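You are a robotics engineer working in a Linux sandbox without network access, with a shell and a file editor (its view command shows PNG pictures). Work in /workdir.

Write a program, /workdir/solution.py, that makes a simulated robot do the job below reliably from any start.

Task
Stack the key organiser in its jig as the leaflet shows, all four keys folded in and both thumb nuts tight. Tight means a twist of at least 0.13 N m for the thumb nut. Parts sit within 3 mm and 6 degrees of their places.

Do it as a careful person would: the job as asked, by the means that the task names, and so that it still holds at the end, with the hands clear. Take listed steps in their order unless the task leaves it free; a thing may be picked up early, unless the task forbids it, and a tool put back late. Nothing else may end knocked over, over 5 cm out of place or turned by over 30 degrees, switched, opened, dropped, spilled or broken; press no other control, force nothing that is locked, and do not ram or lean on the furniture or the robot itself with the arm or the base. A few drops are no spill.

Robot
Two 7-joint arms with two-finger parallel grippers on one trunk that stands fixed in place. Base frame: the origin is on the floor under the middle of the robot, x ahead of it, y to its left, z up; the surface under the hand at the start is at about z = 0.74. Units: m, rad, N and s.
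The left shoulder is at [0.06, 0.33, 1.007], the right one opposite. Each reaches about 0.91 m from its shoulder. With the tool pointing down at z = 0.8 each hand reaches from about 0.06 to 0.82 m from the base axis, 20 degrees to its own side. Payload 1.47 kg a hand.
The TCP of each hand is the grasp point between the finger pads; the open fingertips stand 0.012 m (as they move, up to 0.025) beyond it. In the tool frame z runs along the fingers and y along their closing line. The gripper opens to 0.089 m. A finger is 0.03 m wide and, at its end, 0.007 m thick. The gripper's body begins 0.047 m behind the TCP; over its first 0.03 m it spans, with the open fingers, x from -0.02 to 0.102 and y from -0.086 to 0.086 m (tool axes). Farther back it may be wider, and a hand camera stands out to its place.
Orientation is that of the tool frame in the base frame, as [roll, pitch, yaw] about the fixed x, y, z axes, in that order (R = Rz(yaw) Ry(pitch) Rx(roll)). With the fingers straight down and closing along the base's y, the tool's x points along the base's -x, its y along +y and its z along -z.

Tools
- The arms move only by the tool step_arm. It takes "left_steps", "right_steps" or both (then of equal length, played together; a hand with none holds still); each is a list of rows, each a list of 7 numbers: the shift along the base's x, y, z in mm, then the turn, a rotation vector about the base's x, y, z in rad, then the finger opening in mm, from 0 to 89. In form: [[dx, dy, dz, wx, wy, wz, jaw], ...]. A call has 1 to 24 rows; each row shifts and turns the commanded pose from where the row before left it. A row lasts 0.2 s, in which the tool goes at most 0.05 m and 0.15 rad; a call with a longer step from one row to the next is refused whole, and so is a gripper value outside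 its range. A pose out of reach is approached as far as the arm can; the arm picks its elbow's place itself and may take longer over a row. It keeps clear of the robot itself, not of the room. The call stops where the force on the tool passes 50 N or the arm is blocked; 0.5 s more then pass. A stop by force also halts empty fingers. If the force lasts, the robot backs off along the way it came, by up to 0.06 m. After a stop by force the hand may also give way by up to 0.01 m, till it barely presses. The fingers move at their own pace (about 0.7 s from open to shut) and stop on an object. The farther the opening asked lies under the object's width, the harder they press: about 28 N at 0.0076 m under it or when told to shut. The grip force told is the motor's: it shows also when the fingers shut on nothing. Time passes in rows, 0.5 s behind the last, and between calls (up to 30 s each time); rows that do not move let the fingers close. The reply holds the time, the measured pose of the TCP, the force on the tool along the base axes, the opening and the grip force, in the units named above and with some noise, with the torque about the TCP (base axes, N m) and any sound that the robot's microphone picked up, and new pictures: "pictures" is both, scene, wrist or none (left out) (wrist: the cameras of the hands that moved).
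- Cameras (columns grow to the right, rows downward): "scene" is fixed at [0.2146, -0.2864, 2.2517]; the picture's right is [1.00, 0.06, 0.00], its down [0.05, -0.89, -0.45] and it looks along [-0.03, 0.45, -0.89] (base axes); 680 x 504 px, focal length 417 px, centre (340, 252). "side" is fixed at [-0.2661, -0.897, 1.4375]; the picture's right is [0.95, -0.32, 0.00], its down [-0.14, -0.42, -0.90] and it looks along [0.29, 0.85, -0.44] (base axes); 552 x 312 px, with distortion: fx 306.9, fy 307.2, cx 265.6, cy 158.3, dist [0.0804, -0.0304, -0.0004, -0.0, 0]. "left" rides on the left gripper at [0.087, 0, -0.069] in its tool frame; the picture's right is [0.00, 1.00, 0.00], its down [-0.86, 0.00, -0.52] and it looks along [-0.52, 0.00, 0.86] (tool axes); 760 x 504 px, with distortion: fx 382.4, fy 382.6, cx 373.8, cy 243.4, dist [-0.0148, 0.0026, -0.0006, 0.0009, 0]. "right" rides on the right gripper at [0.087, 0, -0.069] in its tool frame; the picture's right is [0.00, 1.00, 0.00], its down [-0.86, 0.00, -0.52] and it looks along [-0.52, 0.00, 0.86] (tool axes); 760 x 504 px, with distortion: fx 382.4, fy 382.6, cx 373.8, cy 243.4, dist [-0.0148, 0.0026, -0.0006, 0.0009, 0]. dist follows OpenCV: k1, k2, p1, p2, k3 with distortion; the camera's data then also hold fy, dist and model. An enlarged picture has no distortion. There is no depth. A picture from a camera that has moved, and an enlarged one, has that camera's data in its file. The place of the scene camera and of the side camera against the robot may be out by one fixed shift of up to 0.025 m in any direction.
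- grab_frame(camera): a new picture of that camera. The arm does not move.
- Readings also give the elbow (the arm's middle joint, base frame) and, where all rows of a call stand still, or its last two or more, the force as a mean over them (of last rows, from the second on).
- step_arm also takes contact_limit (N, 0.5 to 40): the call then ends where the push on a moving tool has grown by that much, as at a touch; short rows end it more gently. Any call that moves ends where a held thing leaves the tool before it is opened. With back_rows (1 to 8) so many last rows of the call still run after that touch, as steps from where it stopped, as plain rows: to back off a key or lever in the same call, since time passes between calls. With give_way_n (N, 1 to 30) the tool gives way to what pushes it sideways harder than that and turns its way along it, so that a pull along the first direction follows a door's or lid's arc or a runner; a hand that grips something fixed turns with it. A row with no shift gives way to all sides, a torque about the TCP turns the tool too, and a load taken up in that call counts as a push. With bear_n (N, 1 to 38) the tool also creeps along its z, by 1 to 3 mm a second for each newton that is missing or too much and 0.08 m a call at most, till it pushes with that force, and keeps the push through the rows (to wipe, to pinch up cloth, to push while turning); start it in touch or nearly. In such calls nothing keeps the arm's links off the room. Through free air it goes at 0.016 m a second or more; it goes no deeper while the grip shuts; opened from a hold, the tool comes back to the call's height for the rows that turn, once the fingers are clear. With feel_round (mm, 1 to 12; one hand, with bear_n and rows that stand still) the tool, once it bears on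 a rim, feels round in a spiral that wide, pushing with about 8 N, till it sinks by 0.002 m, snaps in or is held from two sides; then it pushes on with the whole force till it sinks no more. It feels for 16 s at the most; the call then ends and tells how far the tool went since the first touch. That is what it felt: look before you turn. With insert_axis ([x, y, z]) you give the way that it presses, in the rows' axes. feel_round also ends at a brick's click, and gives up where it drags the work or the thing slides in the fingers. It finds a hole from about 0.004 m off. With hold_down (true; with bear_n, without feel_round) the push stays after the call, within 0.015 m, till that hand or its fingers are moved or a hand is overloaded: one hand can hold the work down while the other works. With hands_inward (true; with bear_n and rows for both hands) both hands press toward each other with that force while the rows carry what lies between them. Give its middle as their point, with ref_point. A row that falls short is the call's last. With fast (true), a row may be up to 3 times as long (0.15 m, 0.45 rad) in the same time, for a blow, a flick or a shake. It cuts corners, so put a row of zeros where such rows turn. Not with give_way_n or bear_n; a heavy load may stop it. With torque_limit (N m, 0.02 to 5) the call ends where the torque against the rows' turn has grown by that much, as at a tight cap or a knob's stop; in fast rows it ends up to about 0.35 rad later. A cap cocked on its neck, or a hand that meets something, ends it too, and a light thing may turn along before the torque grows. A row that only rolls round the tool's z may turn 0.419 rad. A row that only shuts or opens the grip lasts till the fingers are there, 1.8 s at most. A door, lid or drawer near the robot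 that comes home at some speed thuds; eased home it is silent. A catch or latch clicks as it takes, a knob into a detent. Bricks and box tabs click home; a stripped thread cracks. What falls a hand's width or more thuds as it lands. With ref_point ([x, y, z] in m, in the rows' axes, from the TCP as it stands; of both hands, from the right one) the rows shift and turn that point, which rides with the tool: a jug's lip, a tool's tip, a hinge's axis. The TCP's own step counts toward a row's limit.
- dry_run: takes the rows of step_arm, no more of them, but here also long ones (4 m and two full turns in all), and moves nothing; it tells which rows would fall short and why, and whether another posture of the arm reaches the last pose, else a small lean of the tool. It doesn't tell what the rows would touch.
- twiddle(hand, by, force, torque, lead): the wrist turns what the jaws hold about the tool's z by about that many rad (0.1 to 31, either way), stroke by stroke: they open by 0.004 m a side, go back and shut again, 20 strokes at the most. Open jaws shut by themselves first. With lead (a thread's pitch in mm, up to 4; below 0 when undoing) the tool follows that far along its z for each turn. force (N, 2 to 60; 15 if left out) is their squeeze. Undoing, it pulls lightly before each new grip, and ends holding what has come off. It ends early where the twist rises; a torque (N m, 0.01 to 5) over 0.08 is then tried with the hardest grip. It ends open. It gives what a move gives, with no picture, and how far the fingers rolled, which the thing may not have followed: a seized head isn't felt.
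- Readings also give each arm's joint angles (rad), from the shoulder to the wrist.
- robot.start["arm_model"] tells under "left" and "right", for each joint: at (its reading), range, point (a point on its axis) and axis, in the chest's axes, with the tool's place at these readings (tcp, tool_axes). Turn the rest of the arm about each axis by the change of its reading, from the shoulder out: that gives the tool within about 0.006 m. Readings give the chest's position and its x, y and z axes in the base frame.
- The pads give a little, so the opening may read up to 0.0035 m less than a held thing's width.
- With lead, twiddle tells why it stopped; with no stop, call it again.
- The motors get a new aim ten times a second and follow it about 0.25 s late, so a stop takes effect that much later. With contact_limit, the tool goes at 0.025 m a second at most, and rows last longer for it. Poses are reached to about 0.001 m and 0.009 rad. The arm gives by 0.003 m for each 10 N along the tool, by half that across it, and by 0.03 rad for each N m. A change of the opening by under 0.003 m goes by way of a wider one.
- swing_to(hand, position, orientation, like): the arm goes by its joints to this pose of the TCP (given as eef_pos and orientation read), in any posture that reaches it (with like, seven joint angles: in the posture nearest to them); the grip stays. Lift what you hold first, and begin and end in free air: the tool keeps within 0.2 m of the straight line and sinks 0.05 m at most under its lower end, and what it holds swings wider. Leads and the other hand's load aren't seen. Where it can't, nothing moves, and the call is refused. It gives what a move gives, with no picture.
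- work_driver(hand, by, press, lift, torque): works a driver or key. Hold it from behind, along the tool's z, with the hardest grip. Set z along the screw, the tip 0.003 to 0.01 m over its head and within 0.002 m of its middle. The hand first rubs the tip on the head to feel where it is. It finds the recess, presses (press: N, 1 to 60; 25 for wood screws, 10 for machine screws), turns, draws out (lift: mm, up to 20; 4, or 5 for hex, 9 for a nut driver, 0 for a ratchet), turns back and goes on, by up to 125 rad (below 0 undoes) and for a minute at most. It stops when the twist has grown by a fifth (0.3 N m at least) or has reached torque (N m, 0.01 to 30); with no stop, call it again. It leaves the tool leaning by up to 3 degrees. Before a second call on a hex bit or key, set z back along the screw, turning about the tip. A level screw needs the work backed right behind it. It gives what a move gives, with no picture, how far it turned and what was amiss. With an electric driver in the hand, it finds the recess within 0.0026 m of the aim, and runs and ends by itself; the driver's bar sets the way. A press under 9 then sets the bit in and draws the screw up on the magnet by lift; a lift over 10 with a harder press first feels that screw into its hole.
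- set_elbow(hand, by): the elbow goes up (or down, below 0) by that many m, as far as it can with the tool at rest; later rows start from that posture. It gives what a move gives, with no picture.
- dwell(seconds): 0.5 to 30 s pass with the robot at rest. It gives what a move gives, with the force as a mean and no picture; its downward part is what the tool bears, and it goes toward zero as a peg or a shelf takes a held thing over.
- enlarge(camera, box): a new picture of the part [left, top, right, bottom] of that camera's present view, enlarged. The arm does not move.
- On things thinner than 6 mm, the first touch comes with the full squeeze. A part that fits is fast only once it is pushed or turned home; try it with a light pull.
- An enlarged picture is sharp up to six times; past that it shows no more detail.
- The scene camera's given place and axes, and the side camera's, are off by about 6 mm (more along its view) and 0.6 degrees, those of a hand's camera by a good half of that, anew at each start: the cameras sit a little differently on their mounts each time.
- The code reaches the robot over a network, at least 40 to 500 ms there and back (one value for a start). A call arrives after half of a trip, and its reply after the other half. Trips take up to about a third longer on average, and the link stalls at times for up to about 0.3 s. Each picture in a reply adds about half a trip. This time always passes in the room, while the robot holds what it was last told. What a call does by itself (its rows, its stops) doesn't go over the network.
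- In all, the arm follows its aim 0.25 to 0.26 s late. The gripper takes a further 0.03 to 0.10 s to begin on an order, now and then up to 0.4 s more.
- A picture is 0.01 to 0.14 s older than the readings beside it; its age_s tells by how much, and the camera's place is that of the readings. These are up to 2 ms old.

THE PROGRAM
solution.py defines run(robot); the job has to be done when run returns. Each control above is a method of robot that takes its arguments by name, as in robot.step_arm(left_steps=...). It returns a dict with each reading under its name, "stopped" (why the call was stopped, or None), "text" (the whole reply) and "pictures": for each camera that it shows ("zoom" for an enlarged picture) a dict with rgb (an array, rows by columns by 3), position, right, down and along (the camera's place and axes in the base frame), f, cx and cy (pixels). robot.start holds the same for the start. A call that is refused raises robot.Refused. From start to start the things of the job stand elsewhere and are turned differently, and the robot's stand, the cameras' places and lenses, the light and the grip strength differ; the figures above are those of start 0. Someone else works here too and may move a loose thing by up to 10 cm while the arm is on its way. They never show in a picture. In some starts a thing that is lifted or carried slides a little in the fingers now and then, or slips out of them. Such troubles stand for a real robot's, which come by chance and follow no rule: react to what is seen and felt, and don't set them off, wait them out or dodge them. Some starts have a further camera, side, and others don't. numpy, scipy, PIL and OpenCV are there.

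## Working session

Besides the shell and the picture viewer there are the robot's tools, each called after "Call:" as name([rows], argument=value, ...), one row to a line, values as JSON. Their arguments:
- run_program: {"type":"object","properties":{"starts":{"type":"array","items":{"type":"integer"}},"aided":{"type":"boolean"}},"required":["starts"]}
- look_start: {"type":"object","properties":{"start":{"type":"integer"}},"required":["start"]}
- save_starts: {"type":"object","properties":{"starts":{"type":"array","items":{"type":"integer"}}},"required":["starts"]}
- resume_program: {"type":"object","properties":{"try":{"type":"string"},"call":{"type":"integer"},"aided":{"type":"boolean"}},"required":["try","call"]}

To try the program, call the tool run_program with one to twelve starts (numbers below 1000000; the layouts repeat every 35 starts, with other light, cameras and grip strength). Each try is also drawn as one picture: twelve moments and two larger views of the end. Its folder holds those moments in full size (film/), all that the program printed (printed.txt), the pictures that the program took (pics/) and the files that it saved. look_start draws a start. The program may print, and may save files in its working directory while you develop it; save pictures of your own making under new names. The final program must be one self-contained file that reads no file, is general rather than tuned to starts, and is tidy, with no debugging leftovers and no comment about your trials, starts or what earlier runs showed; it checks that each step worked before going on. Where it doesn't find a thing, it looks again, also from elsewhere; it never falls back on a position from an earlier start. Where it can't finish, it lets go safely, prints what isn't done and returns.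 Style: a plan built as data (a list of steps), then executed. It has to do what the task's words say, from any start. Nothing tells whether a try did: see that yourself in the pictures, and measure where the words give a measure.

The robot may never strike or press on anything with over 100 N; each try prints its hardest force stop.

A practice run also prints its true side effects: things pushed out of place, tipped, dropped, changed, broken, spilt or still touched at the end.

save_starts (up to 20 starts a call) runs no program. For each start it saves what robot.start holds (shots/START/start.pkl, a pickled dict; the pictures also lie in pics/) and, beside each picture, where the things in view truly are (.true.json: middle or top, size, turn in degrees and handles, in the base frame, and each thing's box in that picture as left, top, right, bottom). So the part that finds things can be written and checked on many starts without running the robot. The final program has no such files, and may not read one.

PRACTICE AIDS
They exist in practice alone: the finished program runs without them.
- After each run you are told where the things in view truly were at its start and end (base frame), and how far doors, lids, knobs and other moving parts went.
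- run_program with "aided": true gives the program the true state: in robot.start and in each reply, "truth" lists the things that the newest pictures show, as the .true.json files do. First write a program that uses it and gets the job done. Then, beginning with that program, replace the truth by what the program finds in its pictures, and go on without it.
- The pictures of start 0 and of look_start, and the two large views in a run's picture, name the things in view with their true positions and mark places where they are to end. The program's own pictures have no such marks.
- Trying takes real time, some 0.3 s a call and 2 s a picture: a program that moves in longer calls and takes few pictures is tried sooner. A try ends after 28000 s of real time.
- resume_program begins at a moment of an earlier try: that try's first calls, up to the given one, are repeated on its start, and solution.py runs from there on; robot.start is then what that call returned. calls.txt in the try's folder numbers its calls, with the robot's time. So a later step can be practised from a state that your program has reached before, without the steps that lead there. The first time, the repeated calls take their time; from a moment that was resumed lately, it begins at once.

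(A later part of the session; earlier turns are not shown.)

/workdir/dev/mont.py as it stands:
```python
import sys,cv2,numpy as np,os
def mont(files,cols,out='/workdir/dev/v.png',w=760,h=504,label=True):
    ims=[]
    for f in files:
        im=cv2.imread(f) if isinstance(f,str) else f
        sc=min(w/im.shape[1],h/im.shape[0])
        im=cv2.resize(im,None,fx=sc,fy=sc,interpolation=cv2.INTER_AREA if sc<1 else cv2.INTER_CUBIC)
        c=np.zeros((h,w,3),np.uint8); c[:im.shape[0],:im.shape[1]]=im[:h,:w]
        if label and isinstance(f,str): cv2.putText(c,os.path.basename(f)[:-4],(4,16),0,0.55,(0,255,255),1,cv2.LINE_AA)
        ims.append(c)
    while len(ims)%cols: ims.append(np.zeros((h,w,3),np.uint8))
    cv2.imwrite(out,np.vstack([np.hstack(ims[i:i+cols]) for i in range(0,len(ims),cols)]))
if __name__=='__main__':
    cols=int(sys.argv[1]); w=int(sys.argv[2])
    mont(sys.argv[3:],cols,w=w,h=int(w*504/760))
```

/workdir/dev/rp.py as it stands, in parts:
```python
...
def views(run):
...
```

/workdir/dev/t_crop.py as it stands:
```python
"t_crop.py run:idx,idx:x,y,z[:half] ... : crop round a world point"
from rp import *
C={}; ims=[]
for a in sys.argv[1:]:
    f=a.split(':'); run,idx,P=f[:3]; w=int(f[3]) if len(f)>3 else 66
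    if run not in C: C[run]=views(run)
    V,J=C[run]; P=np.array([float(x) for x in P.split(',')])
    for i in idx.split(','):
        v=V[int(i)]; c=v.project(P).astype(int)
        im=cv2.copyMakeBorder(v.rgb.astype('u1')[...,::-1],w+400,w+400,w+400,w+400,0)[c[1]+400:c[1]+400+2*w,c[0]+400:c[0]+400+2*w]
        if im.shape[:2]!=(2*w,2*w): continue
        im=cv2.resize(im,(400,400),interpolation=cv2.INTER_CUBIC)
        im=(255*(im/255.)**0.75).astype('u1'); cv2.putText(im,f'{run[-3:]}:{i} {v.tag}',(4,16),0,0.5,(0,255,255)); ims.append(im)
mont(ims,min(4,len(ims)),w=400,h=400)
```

View /workdir/dev/v.png

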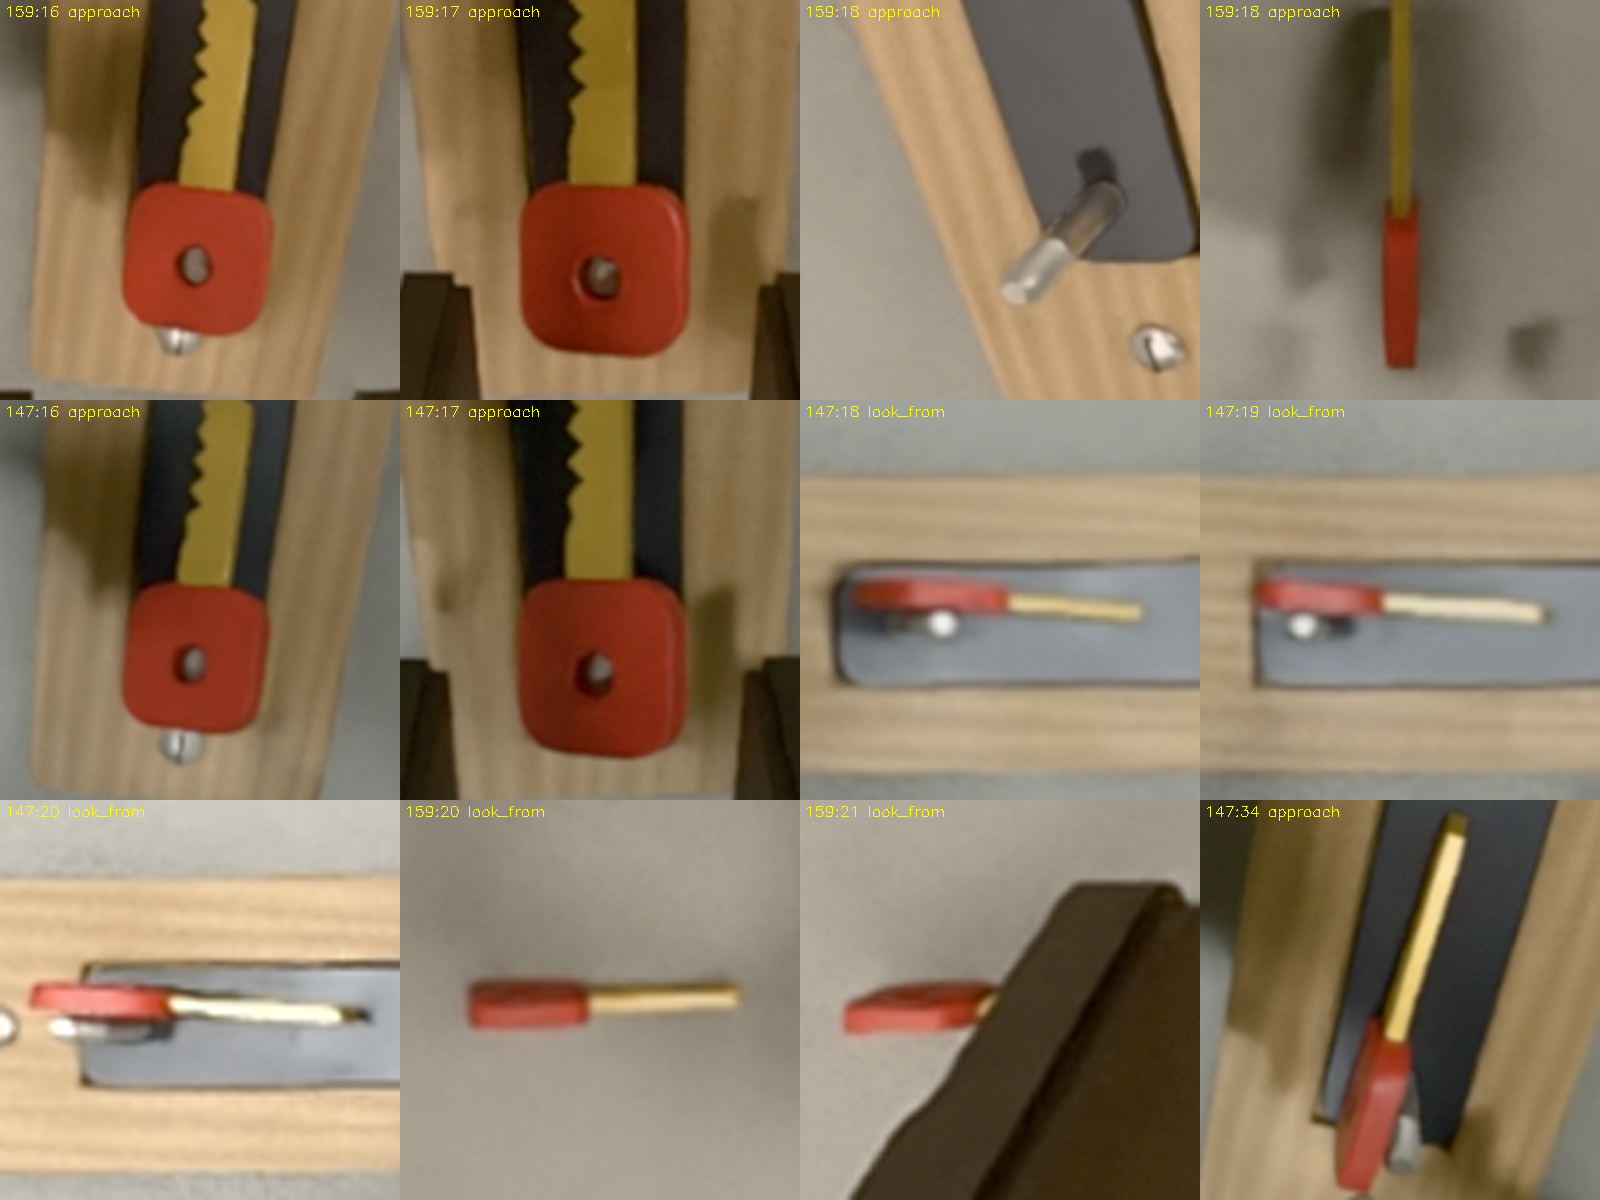

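```bash
cd /workdir; head -3 runs/028_start159/calls.txt | cut -c1-300; awk '$0 ~ /./' runs/028_start159/calls.txt | sed -n 75,125p | cut -c1-220; ls runs/028_start159 | grep -v png
```

```text
1 5.5 s step_arm
2 6.9 s step_arm
3 9.2 s swing_to
75 237.6 s step_arm
76 240.2 s step_arm
77 241.5 s step_arm
78 243.7 s step_arm
79 246.0 s step_arm
80 247.6 s step_arm
81 248.6 s step_arm
82 250.4 s step_arm
83 251.7 s step_arm
84 253.9 s step_arm
85 259.2 s step_arm
86 260.8 s swing_to
87 261.9 s step_arm
88 264.5 s step_arm
89 265.6 s step_arm
90 270.6 s step_arm
91 272.2 s swing_to
92 276.0 s step_arm
93 277.1 s step_arm
94 279.7 s step_arm
95 280.8 s step_arm
96 312.3 s step_arm
97 315.4 s step_arm
98 319.2 s step_arm
99 320.9 s step_arm
100 322.3 s step_arm
101 323.3 s step_arm
102 326.0 s step_arm
103 327.6 s step_arm
104 329.1 s step_arm
105 330.1 s step_arm
106 334.8 s step_arm
107 336.4 s step_arm
108 337.8 s step_arm
109 341.9 s step_arm
110 343.5 s step_arm
111 344.5 s step_arm
112 347.4 s step_arm
113 348.4 s step_arm
114 380.0 s step_arm
115 383.3 s step_arm
116 386.7 s step_arm
117 388.3 s step_arm
118 389.8 s step_arm
119 390.8 s step_arm
120 393.5 s step_arm
121 395.1 s step_arm
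122 396.1 s step_arm
123 400.6 s step_arm
124 404.9 s step_arm
125 406.5 s step_arm
calls.txt
film
log.pkl
pics
printed.txt
solution.py
```

```bash
cd /workdir; grep -h "While trying" runs/02[45]*/printed.txt | cut -c1-170 | sort | uniq -c | sort -rn | head -50
```

```text
      7 While trying to put the top bar on both posts: no top bar is seen where a hand can take it.
      5 While trying to run a nut down the right post: the thumb nut is not where it was seen.
      2 While trying to run a nut down the right post: no thumb nut is seen where a hand can take it.
      1 While trying to run a nut down the right post: the thumb nut is not in the fingers.
      1 While trying to run a nut down the right post: stopped in row 4 (left hand): the held thing left the tool; the commanded pose is now the measured one.
      1 While trying to run a nut down the right post: stopped in row 21 (right hand): the held thing left the tool; the commanded pose is now the measured one.
      1 While trying to run a nut down the right post: stopped in row 17 (right hand): the force on the tool changed by as much as was asked; the commanded pose now lies on the r
      1 While trying to run a nut down the right post: no thumb nut is seen on the post.
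      1 While trying to run a nut down the left post: the thumb nut is not in the fingers.
      1 While trying to run a nut down the left post: stopped in row 8 (left hand): the held thing left the tool; the commanded pose is now the measured one.
      1 While trying to run a nut down the left post: no thumb nut is seen where a hand can take it.
      1 While trying to put the top bar on both posts: stopped in row 3 (right hand): the held thing left the tool; the commanded pose is now the measured one.
```

```bash
cd /workdir; for s in 149 150 155 157 158; do echo "=== $s"; grep -E "DROP|While|TRUE|drag|set_down|pick .*spacer|YAW|swing_back|not yet|approach" runs/028_start$s/printed.txt | cut -c1-170; done
```

```text
=== 149
  TEST DROP red key at [163.4  48.8  31.2]
While trying to put the red key on the left post: test drop.
  TRUE key[623 240 753]t23 nut[562  26 745]t0 nut[726 100 745]t0
  200 approach c110.3 [621.9 258.5 748. ] h-87 s0
  TRUE key[623 224 750]t0 nut[562  26 745]t0 nut[726 100 745]t0
  238 drag l red key from [621.9 258.5 748. ] h-87 s0
  TEST DROP at hover blue key
While trying to put the blue key on the right post: test drop.
  333 YAW blu118
  TRUE key[700  50 760]t177 nut[562  26 745]t0 nut[726 100 745]t0
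  403 approach c110.3 [707.2  37.8 756. ] h119 s0
  TRUE key[773  33 742]t0 nut[562  26 745]t0 nut[726 100 745]t0
  440 drag l blue key from [707.2  37.8 756. ] h119 s0
  481 approach c136.3 [771.9  17.6 740. ] h87 s0
  TRUE key[749  42 742]t0 nut[562  26 745]t0 nut[726 100 745]t0
  532 drag r blue key from [771.9  17.6 740. ] h87 s0
  578 approach c11.4 [748.5  26.5 740. ] h87 s0
  602 YAW blu90
  617 pick l spacer c1.7 direct slant10 held[ 0.8  0.  -1.3] gap20.5 roll121 tw0.0
  TEST DROP at hover spacer
While trying to put a spacer on the left post: test drop.
  TRUE nut[562  26 745]t0 nut[726 100 745]t0
  721 pick r spacer c0.4 direct slant4 held[ 0.2  0.  -1.4] gap19.9 roll110 tw0.2
  TEST DROP at hover spacer
While trying to put a spacer on the right post: test drop.
  TRUE spa[663   5 758]t180 nut[562  26 745]t0 nut[726 100 745]t0
  805 pick r spacer c2.4 direct slant0 held[4.3 0.  1.6] gap18.8 roll174 tw0.2
  TEST DROP green key at [56.6  9.9 49.3]
While trying to put the green key on the right post: test drop.
  TRUE spa[680  20 765]t180 nut[562  26 745]t0 nut[726 100 745]t0
  952 approach c110.1 [664.9 141.4 756. ] h5 s0
  964 YAW gre4
  TRUE spa[680  20 765]t180 nut[562  26 745]t0 nut[726 100 745]t0
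  988 drag l green key from [664.9 141.4 756. ] h5 s0
  1055 YAW gre90
  1093 YAW yel93 gre94
  TEST DROP top bar at [-27.8  -8.5  49.8]
While trying to put the top bar on both posts: test drop.
  TRUE spa[679  20 765]t180 bar[723  20 753]t23 nut[562  26 745]t0 nut[726 100 745]t0
  1164 approach c113.8 [721.8  20.8 749. ] h110 s17
  TRUE spa[679  20 765]t180 bar[739  30 742]t0 nut[562  26 745]t0 nut[726 100 745]t0
  1202 drag l top bar from [721.8  20.8 749. ] h110 s17
  1243 approach c111.2 [738.8  30.5 740. ] h103 s0
  TRUE spa[679  20 765]t180 bar[747   4 742]t0 nut[562  26 745]t0 nut[726 100 745]t0
  1284 drag l top bar from [738.8  30.5 740. ] h103 s0
  1323 approach c6.5 [747.    4.1 740. ] h103 s0
  TEST DROP thumb nut at [-45.4   0.9  51.3]
While trying to run a nut down the right post: test drop.
  TRUE spa[680  20 765]t180 nut[697  40 765]t90
  1444 approach c125.5 [699.4  40.2 755. ] h-175 s9
  TRUE spa[680  20 765]t180 nut[704  40 762]t180
  1490 drag r thumb nut from [699.4  40.2 755. ] h-175 s9
  1522 approach c4.5 [703.3  40.5 756. ] h90 s0
The thumb nut is not yet fast on its seat.
  1554 approach c27.7 [680.5  20.7 775.3] h90 s0
  TRUE spa[680  20 765]t180 nut[594  68 748]t90
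  1597 set_down [599.6  62.8 740. ] h149 s0
  1624 approach c21.7 [594.8  69.3 740. ] h150 s0
  TRUE spa[680  20 765]t180 nut[592  22 745]t0
  1680 set_down [601.3  27.9 740. ] h-150 s0
=== 150
  218 pick r spacer c0.7 direct slant6 held[-0.1  0.  -1.7] gap19.9 roll103 tw0.2
  TEST DROP spacer at [-106.5   -9.4   38.3]
While trying to put a spacer on the left post: test drop.
  TRUE spa[ 690 -105  741]t0 nut[739 -70 745]t0 nut[ 539 -224  745]t0
  309 pick r spacer c1.2 direct slant2 held[0.9 0.  1.5] gap18.8 roll186 tw0.2
While trying to put a spacer on the left post: the spacer is not in the fingers.
  TRUE spa[755  14 741]t180 nut[739 -70 745]t0 nut[ 539 -224  745]t0
  407 pick r spacer c1.0 direct slant6 held[-0.4  0.  -0.4] gap19.6 roll99 tw0.2
  446 approach c8.2 [755.1  14.1 740. ] h99 s0
While trying to put a spacer on the right post: the fingers met something over the spacer.
  TRUE spa[755  14 741]t180 nut[739 -70 745]t0 nut[ 539 -224  745]t0
  531 approach c9.9 [754.8  14.1 740. ] h85 s0
While trying to put a spacer on the right post: the fingers met something over the spacer.
  TRUE spa[755  14 741]t180 nut[739 -70 745]t0 nut[ 539 -224  745]t0
  627 approach c9.8 [754.8  13.9 740. ] h90 s0
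  TRUE spa[729  13 741]t180 nut[739 -70 745]t0 nut[ 539 -224  745]t0
  674 drag l spacer from [754.8  13.9 740. ] h90 s0
While trying to put a spacer on the right post: the spacer is not in the fingers.
  TRUE spa[730   1 741]t180 nut[739 -70 745]t0 nut[ 539 -224  745]t0
  804 approach c7.4 [730.3   0.9 740. ] h92 s0
  812 pick r spacer c7.4 direct slant7 held[-4.5  0.   2.5] gap17.8 roll194 tw0.1
  TEST DROP yellow key at [66.7 17.2 48.4]
While trying to put the yellow key on the left post: test drop.
  TRUE key[613  75 742]t0 spa[681 -29 765]t180 nut[739 -70 745]t0 nut[ 539 -224  745]t0
  TEST DROP green key at [ 0.8  3.7 50.5]
While trying to put the green key on the right post: test drop.
  988 YAW gre40
  TRUE key[680  45 768]t11 key[688  42 771]t11 spa[681 -29 765]t180 nut[739 -70 745]t0 nut[ 539 -224  745]t0
While trying to put the green key on the right post: no green key is seen where a hand can take it.
  TRUE key[680  45 768]t11 key[688  42 771]t11 spa[681 -29 765]t180 nut[739 -70 745]t0 nut[ 539 -224  745]t0
While trying to put the green key on the right post: no green key is seen where a hand can take it.
  TRUE key[680  45 768]t11 key[688  42 771]t11 spa[681 -29 765]t180 nut[739 -70 745]t0 nut[ 539 -224  745]t0
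While trying to put the green key on the right post: no green key is seen where a hand can take it.
  TRUE key[680  45 768]t11 key[688  42 771]t11 spa[681 -29 765]t180 nut[739 -70 745]t0 nut[ 539 -224  745]t0
While trying to put the green key on the right post: no green key is seen where a hand can take it.
  TRUE key[680  45 768]t11 key[688  42 771]t11 spa[681 -29 765]t180 nut[739 -70 745]t0 nut[ 539 -224  745]t0
  1293 YAW yel86
  1312 YAW gre90
  TEST DROP top bar at [-71.8 -24.6  50.7]
While trying to put the top bar on both posts: test drop.
  TRUE spa[681 -29 765]t180 bar[728 -49 748]t148 nut[740 -70 745]t0 nut[ 539 -224  745]t0
  1420 approach c117.1 [729.4 -48.3 746.3] h-104 s21
  TRUE spa[681 -29 765]t180 bar[739 -25 742]t180 nut[743 -70 745]t0 nut[ 539 -224  745]t0
  1477 drag r top bar from [729.4 -48.3 746.3] h-104 s21
  1517 approach c111.1 [739.1 -25.3 740. ] h-111 s0
  TRUE spa[681 -29 765]t180 bar[746   1 742]t180 nut[743 -70 745]t0 nut[ 539 -224  745]t0
  1568 drag r top bar from [739.1 -25.3 740. ] h-111 s0
  1599 approach c5.1 [746.4   0.8 740. ] h-111 s0
=== 155
  TEST DROP red key at [126.   19.6  29.9]
While trying to put the red key on the left post: test drop.
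  TRUE key[654 296 750]t0 nut[554 215 745]t0 nut[617 154 745]t0
  284 pick l spacer c0.2 direct slant0 held[-0.3  0.  -2.3] gap20.0 roll123 tw0.2
  313 pick l spacer c0.2 direct slant0 held[ 0.1  0.  -1. ] gap20.2 roll119 tw0.2
  TEST DROP yellow key at [45.3 -0.6 49.3]
While trying to put the yellow key on the left post: test drop.
  TRUE nut[554 215 745]t0 nut[617 154 745]t0
  429 approach c8.9 [669.1 235.2 756. ] h-109 s0
  TEST DROP at hover green key
While trying to put the green key on the right post: test drop.
  TRUE key[680 136 773]t13 nut[554 215 745]t0 nut[617 154 745]t0
  567 set_down [600.1 196.8 740. ] h90 s0
  TEST DROP top bar at [-57.9   2.6  50.2]
While trying to put the top bar on both posts: test drop.
  TRUE bar[648  79 756]t30 nut[554 215 745]t0 nut[617 154 745]t0
  710 approach c114.6 [648.8  79.9 750.5] h131 s18
  TRUE bar[642  78 754]t22 nut[554 215 745]t0 nut[617 154 745]t0
  747 drag l top bar from [648.8  79.9 750.5] h131 s18
  793 approach c108.2 [642.7  78.4 752.1] h140 s18
  TRUE bar[628  86 748]t7 nut[554 215 745]t0 nut[617 154 745]t0
  830 drag l top bar from [642.7  78.4 752.1] h140 s18
  870 approach c5.7 [628.1  86.4 745.1] h142 s5
While trying to put the top bar on both posts: the top bar is not in the fingers.
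  TRUE bar[626  81 748]t7 nut[554 215 745]t0 nut[617 154 745]t0
  945 approach c6.6 [626.6  81.1 745.3] h125 s5
  TEST DROP thumb nut at [ 2.1 61.4 33.7]
While trying to run a nut down the right post: test drop.
  TRUE nut[602 179 745]t0
=== 157
  TEST DROP red key at [131.7  34.6  32.1]
While trying to put the red key on the left post: test drop.
  TRUE key[623 295 750]t0 nut[527 132 745]t0 nut[727  22 745]t0
  TEST DROP blue key at [104.1 -11.5  37.4]
While trying to put the blue key on the right post: test drop.
  TRUE key[723 230 742]t180 nut[527 132 745]t0 nut[727  22 745]t0
  477 pick l spacer c0.8 direct slant4 held[-0.1  0.  -0.9] gap20.0 roll121 tw0.1
  540 pick r spacer c1.0 direct slant6 held[ 0.5  0.  -1.6] gap20.1 roll292 tw0.1
  TEST DROP yellow key at [67.8 13.  50.7]
While trying to put the yellow key on the left post: test drop.
  TRUE key[680  86 761]t180 key[617 194 742]t0 nut[527 132 745]t0 nut[727  22 745]t0
  TEST DROP at hover green key
While trying to put the green key on the right post: test drop.
  TRUE key[680  86 761]t180 nut[527 132 745]t0 nut[727  22 745]t0
  885 approach c5.1 [ 720.8 -103.5  756. ] h90 s0
While trying to run a nut down the left post: stopped in row 9 (left hand): the held thing left the tool; the commanded pose is now the measured one.
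  TRUE key[680  86 761]t180 nut[541 135 745]t0 nut[727  22 745]t0
While trying to run a nut down the left post: stopped in row 10 (left hand): the held thing left the tool; the commanded pose is now the measured one.
  TRUE key[680  86 761]t180 nut[566 141 745]t0 nut[727  22 745]t0
  1212 YAW red92
=== 158
  TEST DROP at hover red key
While trying to put the red key on the left post: test drop.
  TRUE nut[615  68 745]t0 nut[607   1 745]t0
  TEST DROP blue key at [-15.4  -9.2  48.9]
While trying to put the blue key on the right post: test drop.
  247 YAW blu123
  TRUE key[686  30 763]t11 nut[615  68 745]t0 nut[607   1 745]t0
  328 YAW red88
  350 YAW blu92
  374 pick r spacer c1.1 direct slant6 held[ 0.5  0.  -1.5] gap19.5 roll103 tw0.2
  409 pick r spacer c0.6 direct slant0 held[ 1.1  0.  -1.9] gap19.2 roll98 tw0.1
  TEST DROP spacer at [-90.8   4.9  48.4]
While trying to put a spacer on the right post: test drop.
  TRUE spa[666 -94 749]t0 nut[615  68 745]t0 nut[607   1 745]t0
While trying to put a spacer on the right post: the spacer is not in the fingers.
  TRUE spa[663 -84 746]t28 nut[615  68 745]t0 nut[607   1 745]t0
  579 approach c87.5 [663.3 -82.8 748. ] h96 s0
  TRUE spa[651 -85 741]t0 nut[615  68 745]t0 nut[607   1 745]t0
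  634 drag r spacer from [663.3 -82.8 748. ] h96 s0
  677 approach c110.0 [650.7 -85.1 740. ] h98 s0
  TRUE spa[645 -83 741]t0 nut[615  68 745]t0 nut[607   1 745]t0
  720 drag r spacer from [650.7 -85.1 740. ] h98 s0
  760 approach c110.0 [644.2 -82.9 740. ] h100 s0
  TRUE spa[627 -65 741]t0 nut[615  68 745]t0 nut[607   1 745]t0
  806 drag r spacer from [644.2 -82.9 740. ] h100 s0
  853 pick r spacer c0.0 direct slant0 held[1.  0.  0.6] gap20.2 roll174 tw0.2
  918 set_down [569.1  77.  740. ] h-90 s0
While trying to put the green key on the right post: stopped in row 12 (left hand): the held thing left the tool; the commanded pose is now the measured one.
  TRUE key[690 153 750]t0 nut[615  68 745]t0 nut[607   1 745]t0
  TEST DROP at hover green key
While trying to put the green key on the right post: test drop.
  1082 YAW gre93
  TRUE nut[615  68 745]t0 nut[607   1 745]t0
  TEST DROP thumb nut at [19.1 30.3 49.5]
While trying to run a nut down the left post: test drop.
  TRUE nut[615  68 745]t0 nut[611  18 745]t180
The thumb nut is not yet fast on its seat.
  1318 approach c27.7 [680.   60.  775.3] h-90 s0
While trying to run a nut down the left post: stopped in row 17 (left hand): the held thing left the tool; the commanded pose is now the measured one.
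  TRUE nut[615  68 745]t0 nut[597  48 745]t0
While trying to run a nut down the right post: stopped in row 12 (left hand): the held thing left the tool; the commanded pose is now the measured one.
  TRUE nut[626  19 745]t0
  TEST DROP at hover thumb nut
While trying to run a nut down the right post: test drop.
  TRUE 
```

```bash
cd /workdir; sed -n 55,82p runs/028_start159/calls.txt | tr '\n' ';'; echo; sed -n 50,85p runs/028_start147/calls.txt | tr '\n' ';'; echo; sed -n 75,105p runs/028_start151/calls.txt | tr '\n' ';'; cat dev/ed.py; cat dev/t_sur.py; cat dev/t_ph.py
```

```text
55 165.0 s swing_to;56 166.5 s step_arm;57 170.7 s step_arm;58 172.4 s step_arm;59 173.6 s swing_to;60 174.7 s step_arm;61 177.3 s step_arm;62 179.0 s step_arm;63 180.0 s step_arm;64 213.6 s step_arm;65 219.0 s step_arm;66 220.1 s step_arm;67 223.0 s step_arm;68 224.6 s step_arm;69 225.7 s step_arm;70 227.6 s step_arm;71 230.1 s step_arm;72 231.3 s step_arm;73 232.9 s step_arm;74 236.0 s step_arm;75 237.6 s step_arm;76 240.2 s step_arm;77 241.5 s step_arm;78 243.7 s step_arm;79 246.0 s step_arm;80 247.6 s step_arm;81 248.6 s step_arm;82 250.4 s step_arm;
50 144.3 s step_arm;51 149.5 s step_arm;52 151.0 s step_arm;53 151.9 s step_arm;54 154.4 s step_arm;55 155.4 s step_arm;56 159.7 s step_arm;57 161.4 s swing_to;58 165.7 s step_arm;59 167.1 s swing_to;60 168.0 s step_arm;61 170.8 s step_arm;62 172.3 s step_arm;63 173.2 s step_arm;64 206.6 s step_arm;65 208.2 s step_arm;66 213.5 s step_arm;67 215.1 s step_arm;68 216.0 s step_arm;69 219.0 s step_arm;70 220.5 s step_arm;71 221.4 s step_arm;72 223.1 s step_arm;73 225.4 s step_arm;74 231.1 s step_arm;75 232.4 s step_arm;76 233.6 s step_arm;77 235.7 s step_arm;78 241.1 s step_arm;79 242.6 s step_arm;80 244.3 s swing_to;81 245.3 s step_arm;82 247.8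 s step_arm;83 248.7 s step_arm;84 253.7 s step_arm;85 255.1 s swing_to;
75 192.7 s step_arm;76 193.4 s step_arm;77 195.2 s step_arm;78 197.3 s step_arm;79 198.3 s step_arm;80 199.7 s step_arm;81 202.7 s step_arm;82 203.8 s step_arm;83 204.8 s step_arm;84 206.8 s step_arm;85 211.6 s step_arm;86 215.4 s step_arm;87 216.8 s step_arm;88 217.5 s step_arm;89 219.9 s step_arm;90 221.0 s swing_to;91 221.7 s step_arm;92 225.8 s step_arm;93 227.2 s step_arm;94 231.6 s step_arm;95 233.0 s step_arm;96 233.9 s swing_to;97 234.7 s step_arm;98 237.2 s step_arm;99 237.9 s step_arm;100 273.1 s step_arm;101 273.9 s step_arm;102 276.6 s step_arm;103 277.4 s step_arm;104 278.9 s step_arm;105 281.1 s step_arm;def sub(f,a,b):
    f='/workdir/src/'+f.removesuffix('.py')+'.py'; s=open(f).read(); assert s.count(a)==1,(f,a,s.count(a)); open(f,'w').write(s.replace(a,b))
def between(f,a,b,new):
    f='/workdir/src/'+f.removesuffix('.py')+'.py'; s=open(f).read(); i=s.index(a); j=s.index(b,i) if b else len(s); open(f,'w').write(s[:i]+new+s[j:])
"t_sur.py run[:n,n] ... : replays surveys, lists misses and false finds"
from rp import *
def surveys(V):
    S=[v for v in V if v.tag=='look_from' and v.l['jig'] is not None and v.pose[2,3]>900]
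    return [S[i:i+4] for i in range(0,len(S)-3,4)]
def truth_of(W,J):
    T=[]
    for v in W[::-1]:
        for t in v.l['truth'] or []:
            if t['name'] in KIND and not any(u['name']==t['name'] and np.linalg.norm(np.subtract(u['centre'],t['centre']))<0.003 for u in T): T.append(t)
    return T
def stacked(t,J):
    x,y,z=place_of(inverse(J)@tpose(t)); return abs(x)<50 and abs(y)<4 and z>16
if __name__=='__main__':
  for a in sys.argv[1:]:
    run,_,ns=a.partition(':'); V,J=views(run); SS=surveys(V)
    for n in map(int,ns.split(',')) if ns else range(len(SS)):
        W=SS[n]; T=truth_of(W,J); b=Bench(J); t0=time.time()
        b.stacked=[Part(KIND[t['name']],tpose(t)) for t in T if stacked(t,J)]
        loose=[t for t in T if not stacked(t,J)]
        b.map_ground(W); b.find_parts(W,[KIND[t['name']] for t in loose]); out=[]; used=set()
        for t in loose:
            c=[p for p in b.loose if p.kind.name==KIND[t['name']].name and distance(p.pose@shift(z=p.kind.height/2),tpose(t)@shift(z=KIND[t['name']].height/2))<18]
            if not c: out.append(f"MISS {t['name']} {place_of(tpose(t)).round()} tilt{t['tilt']}"); continue
            p=c[0]; used.add(p); d=place_of(p.pose)-place_of(tpose(t))
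            if np.linalg.norm(d)>2.5 or (p.kind is LYING_NUT)!=(t['tilt']>45): out.append(f"off {'LY' if p.kind is LYING_NUT else t['name']} {d.round()} tilt{t['tilt']}")
        out+=[f"FALSE {'LY' if p.kind is LYING_NUT else p.kind.name} {place_of(p.pose).round()}" for p in b.loose if p not in used]
        print(run,n,f'{time.time()-t0:.0f}s',' '.join('%d'%(100*(certainty(W,p.kind,p.pose) or 0)) for p in b.loose),*out,sep=' | ',flush=True)
"t_ph.py run:n,n kinds: best candidates with features, real or false"
from t_sur import *
xs, ys = np.arange(XS[0], XS[-1], 1.5), np.arange(-220, 260, 1.5)
for a in sys.argv[2:]:
    run,_,ns=a.partition(':'); V,J=views(run); SS=surveys(V)
    for n in map(int,ns.split(',')) if ns else range(len(SS)):
        W=SS[n]; T=truth_of(W,J); b=Bench(J); b.map_ground(W)
        for name in sys.argv[1].split(','):
            k=KIND[name]; C=sorted(sight(W,k,J,xs,ys),key=lambda c:-c[0]); kept=[]
            for s,p in C:
                if s<0.3 or any(distance(p,q)<10 for q in kept): continue
                kept.append(p); mid=place_of(p@shift(z=k.height/2))
                t=[t for t in T if KIND[t['name']].name==k.name and np.linalg.norm(mid-1000*np.array(t['centre']))<10]
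                print(run[-3:],n,name[:6],'%.2f'%s,place_of(p).round().astype(int),'s%.0f'%(slant(p)/DEG),('REAL%d'%t[0]['tilt'] if t else 'false'),'' if b.has_room(Part(k,p)) else 'noroom',[None if (e:=evidence(v,k,p)) is None else round(e,2) for v in W],flush=True)
```

```bash
cd /workdir/dev; python3 t_crop.py 028_start151:18,19,20,21,25,26,27,28:508,-33,749:30 028_start150:44,45,46,47:684,43,770:45; python3 - <<'EOF'
from rp import *
for r in ('028_start151','028_start150'):
    V,J=views(r); print(r,[(i,v.tag[:4],int(v.l['t'])) for i,v in enumerate(V)][:70])
EOF
```

```text
028_start151 [(0, 'look', 17), (1, 'look', 20), (2, 'look', 23), (3, 'look', 29), (4, 'look', 36), (5, 'look', 48), (6, 'look', 51), (7, 'look', 56), (8, 'look', 64), (9, 'appr', 105), (10, 'appr', 108), (11, 'see_', 120), (12, 'on_p', 129), (13, 'appr', 137), (14, 'appr', 140), (15, 'see_', 155), (16, 'on_p', 168), (17, 'appr', 190), (18, 'appr', 193), (19, 'look', 217), (20, 'look', 221), (21, 'look', 234), (22, 'look', 237), (23, 'appr', 273), (24, 'appr', 277), (25, 'see_', 290), (26, 'on_p', 299), (27, 'appr', 304), (28, 'look', 318), (29, 'look', 321), (30, 'look', 332), (31, 'look', 335), (32, 'appr', 371), (33, 'look', 381), (34, 'look', 384), (35, 'look', 394), (36, 'look', 397), (37, 'appr', 432), (38, 'look', 444), (39, 'look', 448), (40, 'look', 458), (41, 'look', 462), (42, 'appr', 496), (43, 'look', 504), (44, 'look', 507), (45, 'look', 519), (46, 'look', 522), (47, 'look', 571), (48, 'look', 574), (49, 'look', 585), (50, 'look', 588), (51, 'appr', 623), (52, 'look', 634), (53, 'look', 639), (54, 'look', 649), (55, 'look', 652), (56, 'appr', 688), (57, 'look', 702), (58, 'look', 705), (59, 'look', 717), (60, 'look', 721), (61, 'appr', 763), (62, 'look', 778), (63, 'look', 781), (64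, 'look', 793), (65, 'look', 796), (66, 'appr', 833), (67, 'look', 844), (68, 'look', 848), (69, 'look', 860)]
028_start150 [(0, 'look', 21), (1, 'look', 25), (2, 'look', 29), (3, 'look', 35), (4, 'look', 43), (5, 'look', 57), (6, 'look', 60), (7, 'look', 68), (8, 'look', 76), (9, 'appr', 117), (10, 'appr', 123), (11, 'see_', 134), (12, 'on_p', 145), (13, 'appr', 149), (14, 'appr', 154), (15, 'see_', 170), (16, 'on_p', 182), (17, 'appr', 204), (18, 'appr', 209), (19, 'look', 237), (20, 'look', 242), (21, 'look', 256), (22, 'look', 261), (23, 'appr', 298), (24, 'appr', 301), (25, 'see_', 316), (26, 'look', 332), (27, 'look', 335), (28, 'look', 350), (29, 'look', 355), (30, 'appr', 397), (31, 'appr', 400), (32, 'see_', 413), (33, 'on_p', 424), (34, 'appr', 442), (35, 'appr', 446), (36, 'look', 461), (37, 'look', 464), (38, 'look', 482), (39, 'look', 487), (40, 'appr', 525), (41, 'appr', 531), (42, 'look', 554), (43, 'look', 559), (44, 'look', 575), (45, 'look', 580), (46, 'appr', 621), (47, 'appr', 626), (48, 'look', 652), (49, 'look', 657), (50, 'look', 670), (51, 'look', 673), (52, 'appr', 716), (53, 'appr', 720), (54, 'look', 736), (55, 'look', 741), (56, 'look', 754), (57, 'look', 760), (58, 'appr', 800), (59, 'appr', 804), (60, 'see_', 815), (61, 'on_p', 825), (62, 'look', 831), (63, 'appr', 845), (64, 'appr', 848), (65, 'look', 869), (66, 'look', 872), (67, 'look', 885), (68, 'look', 889), (69, 'appr', 932)]
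```

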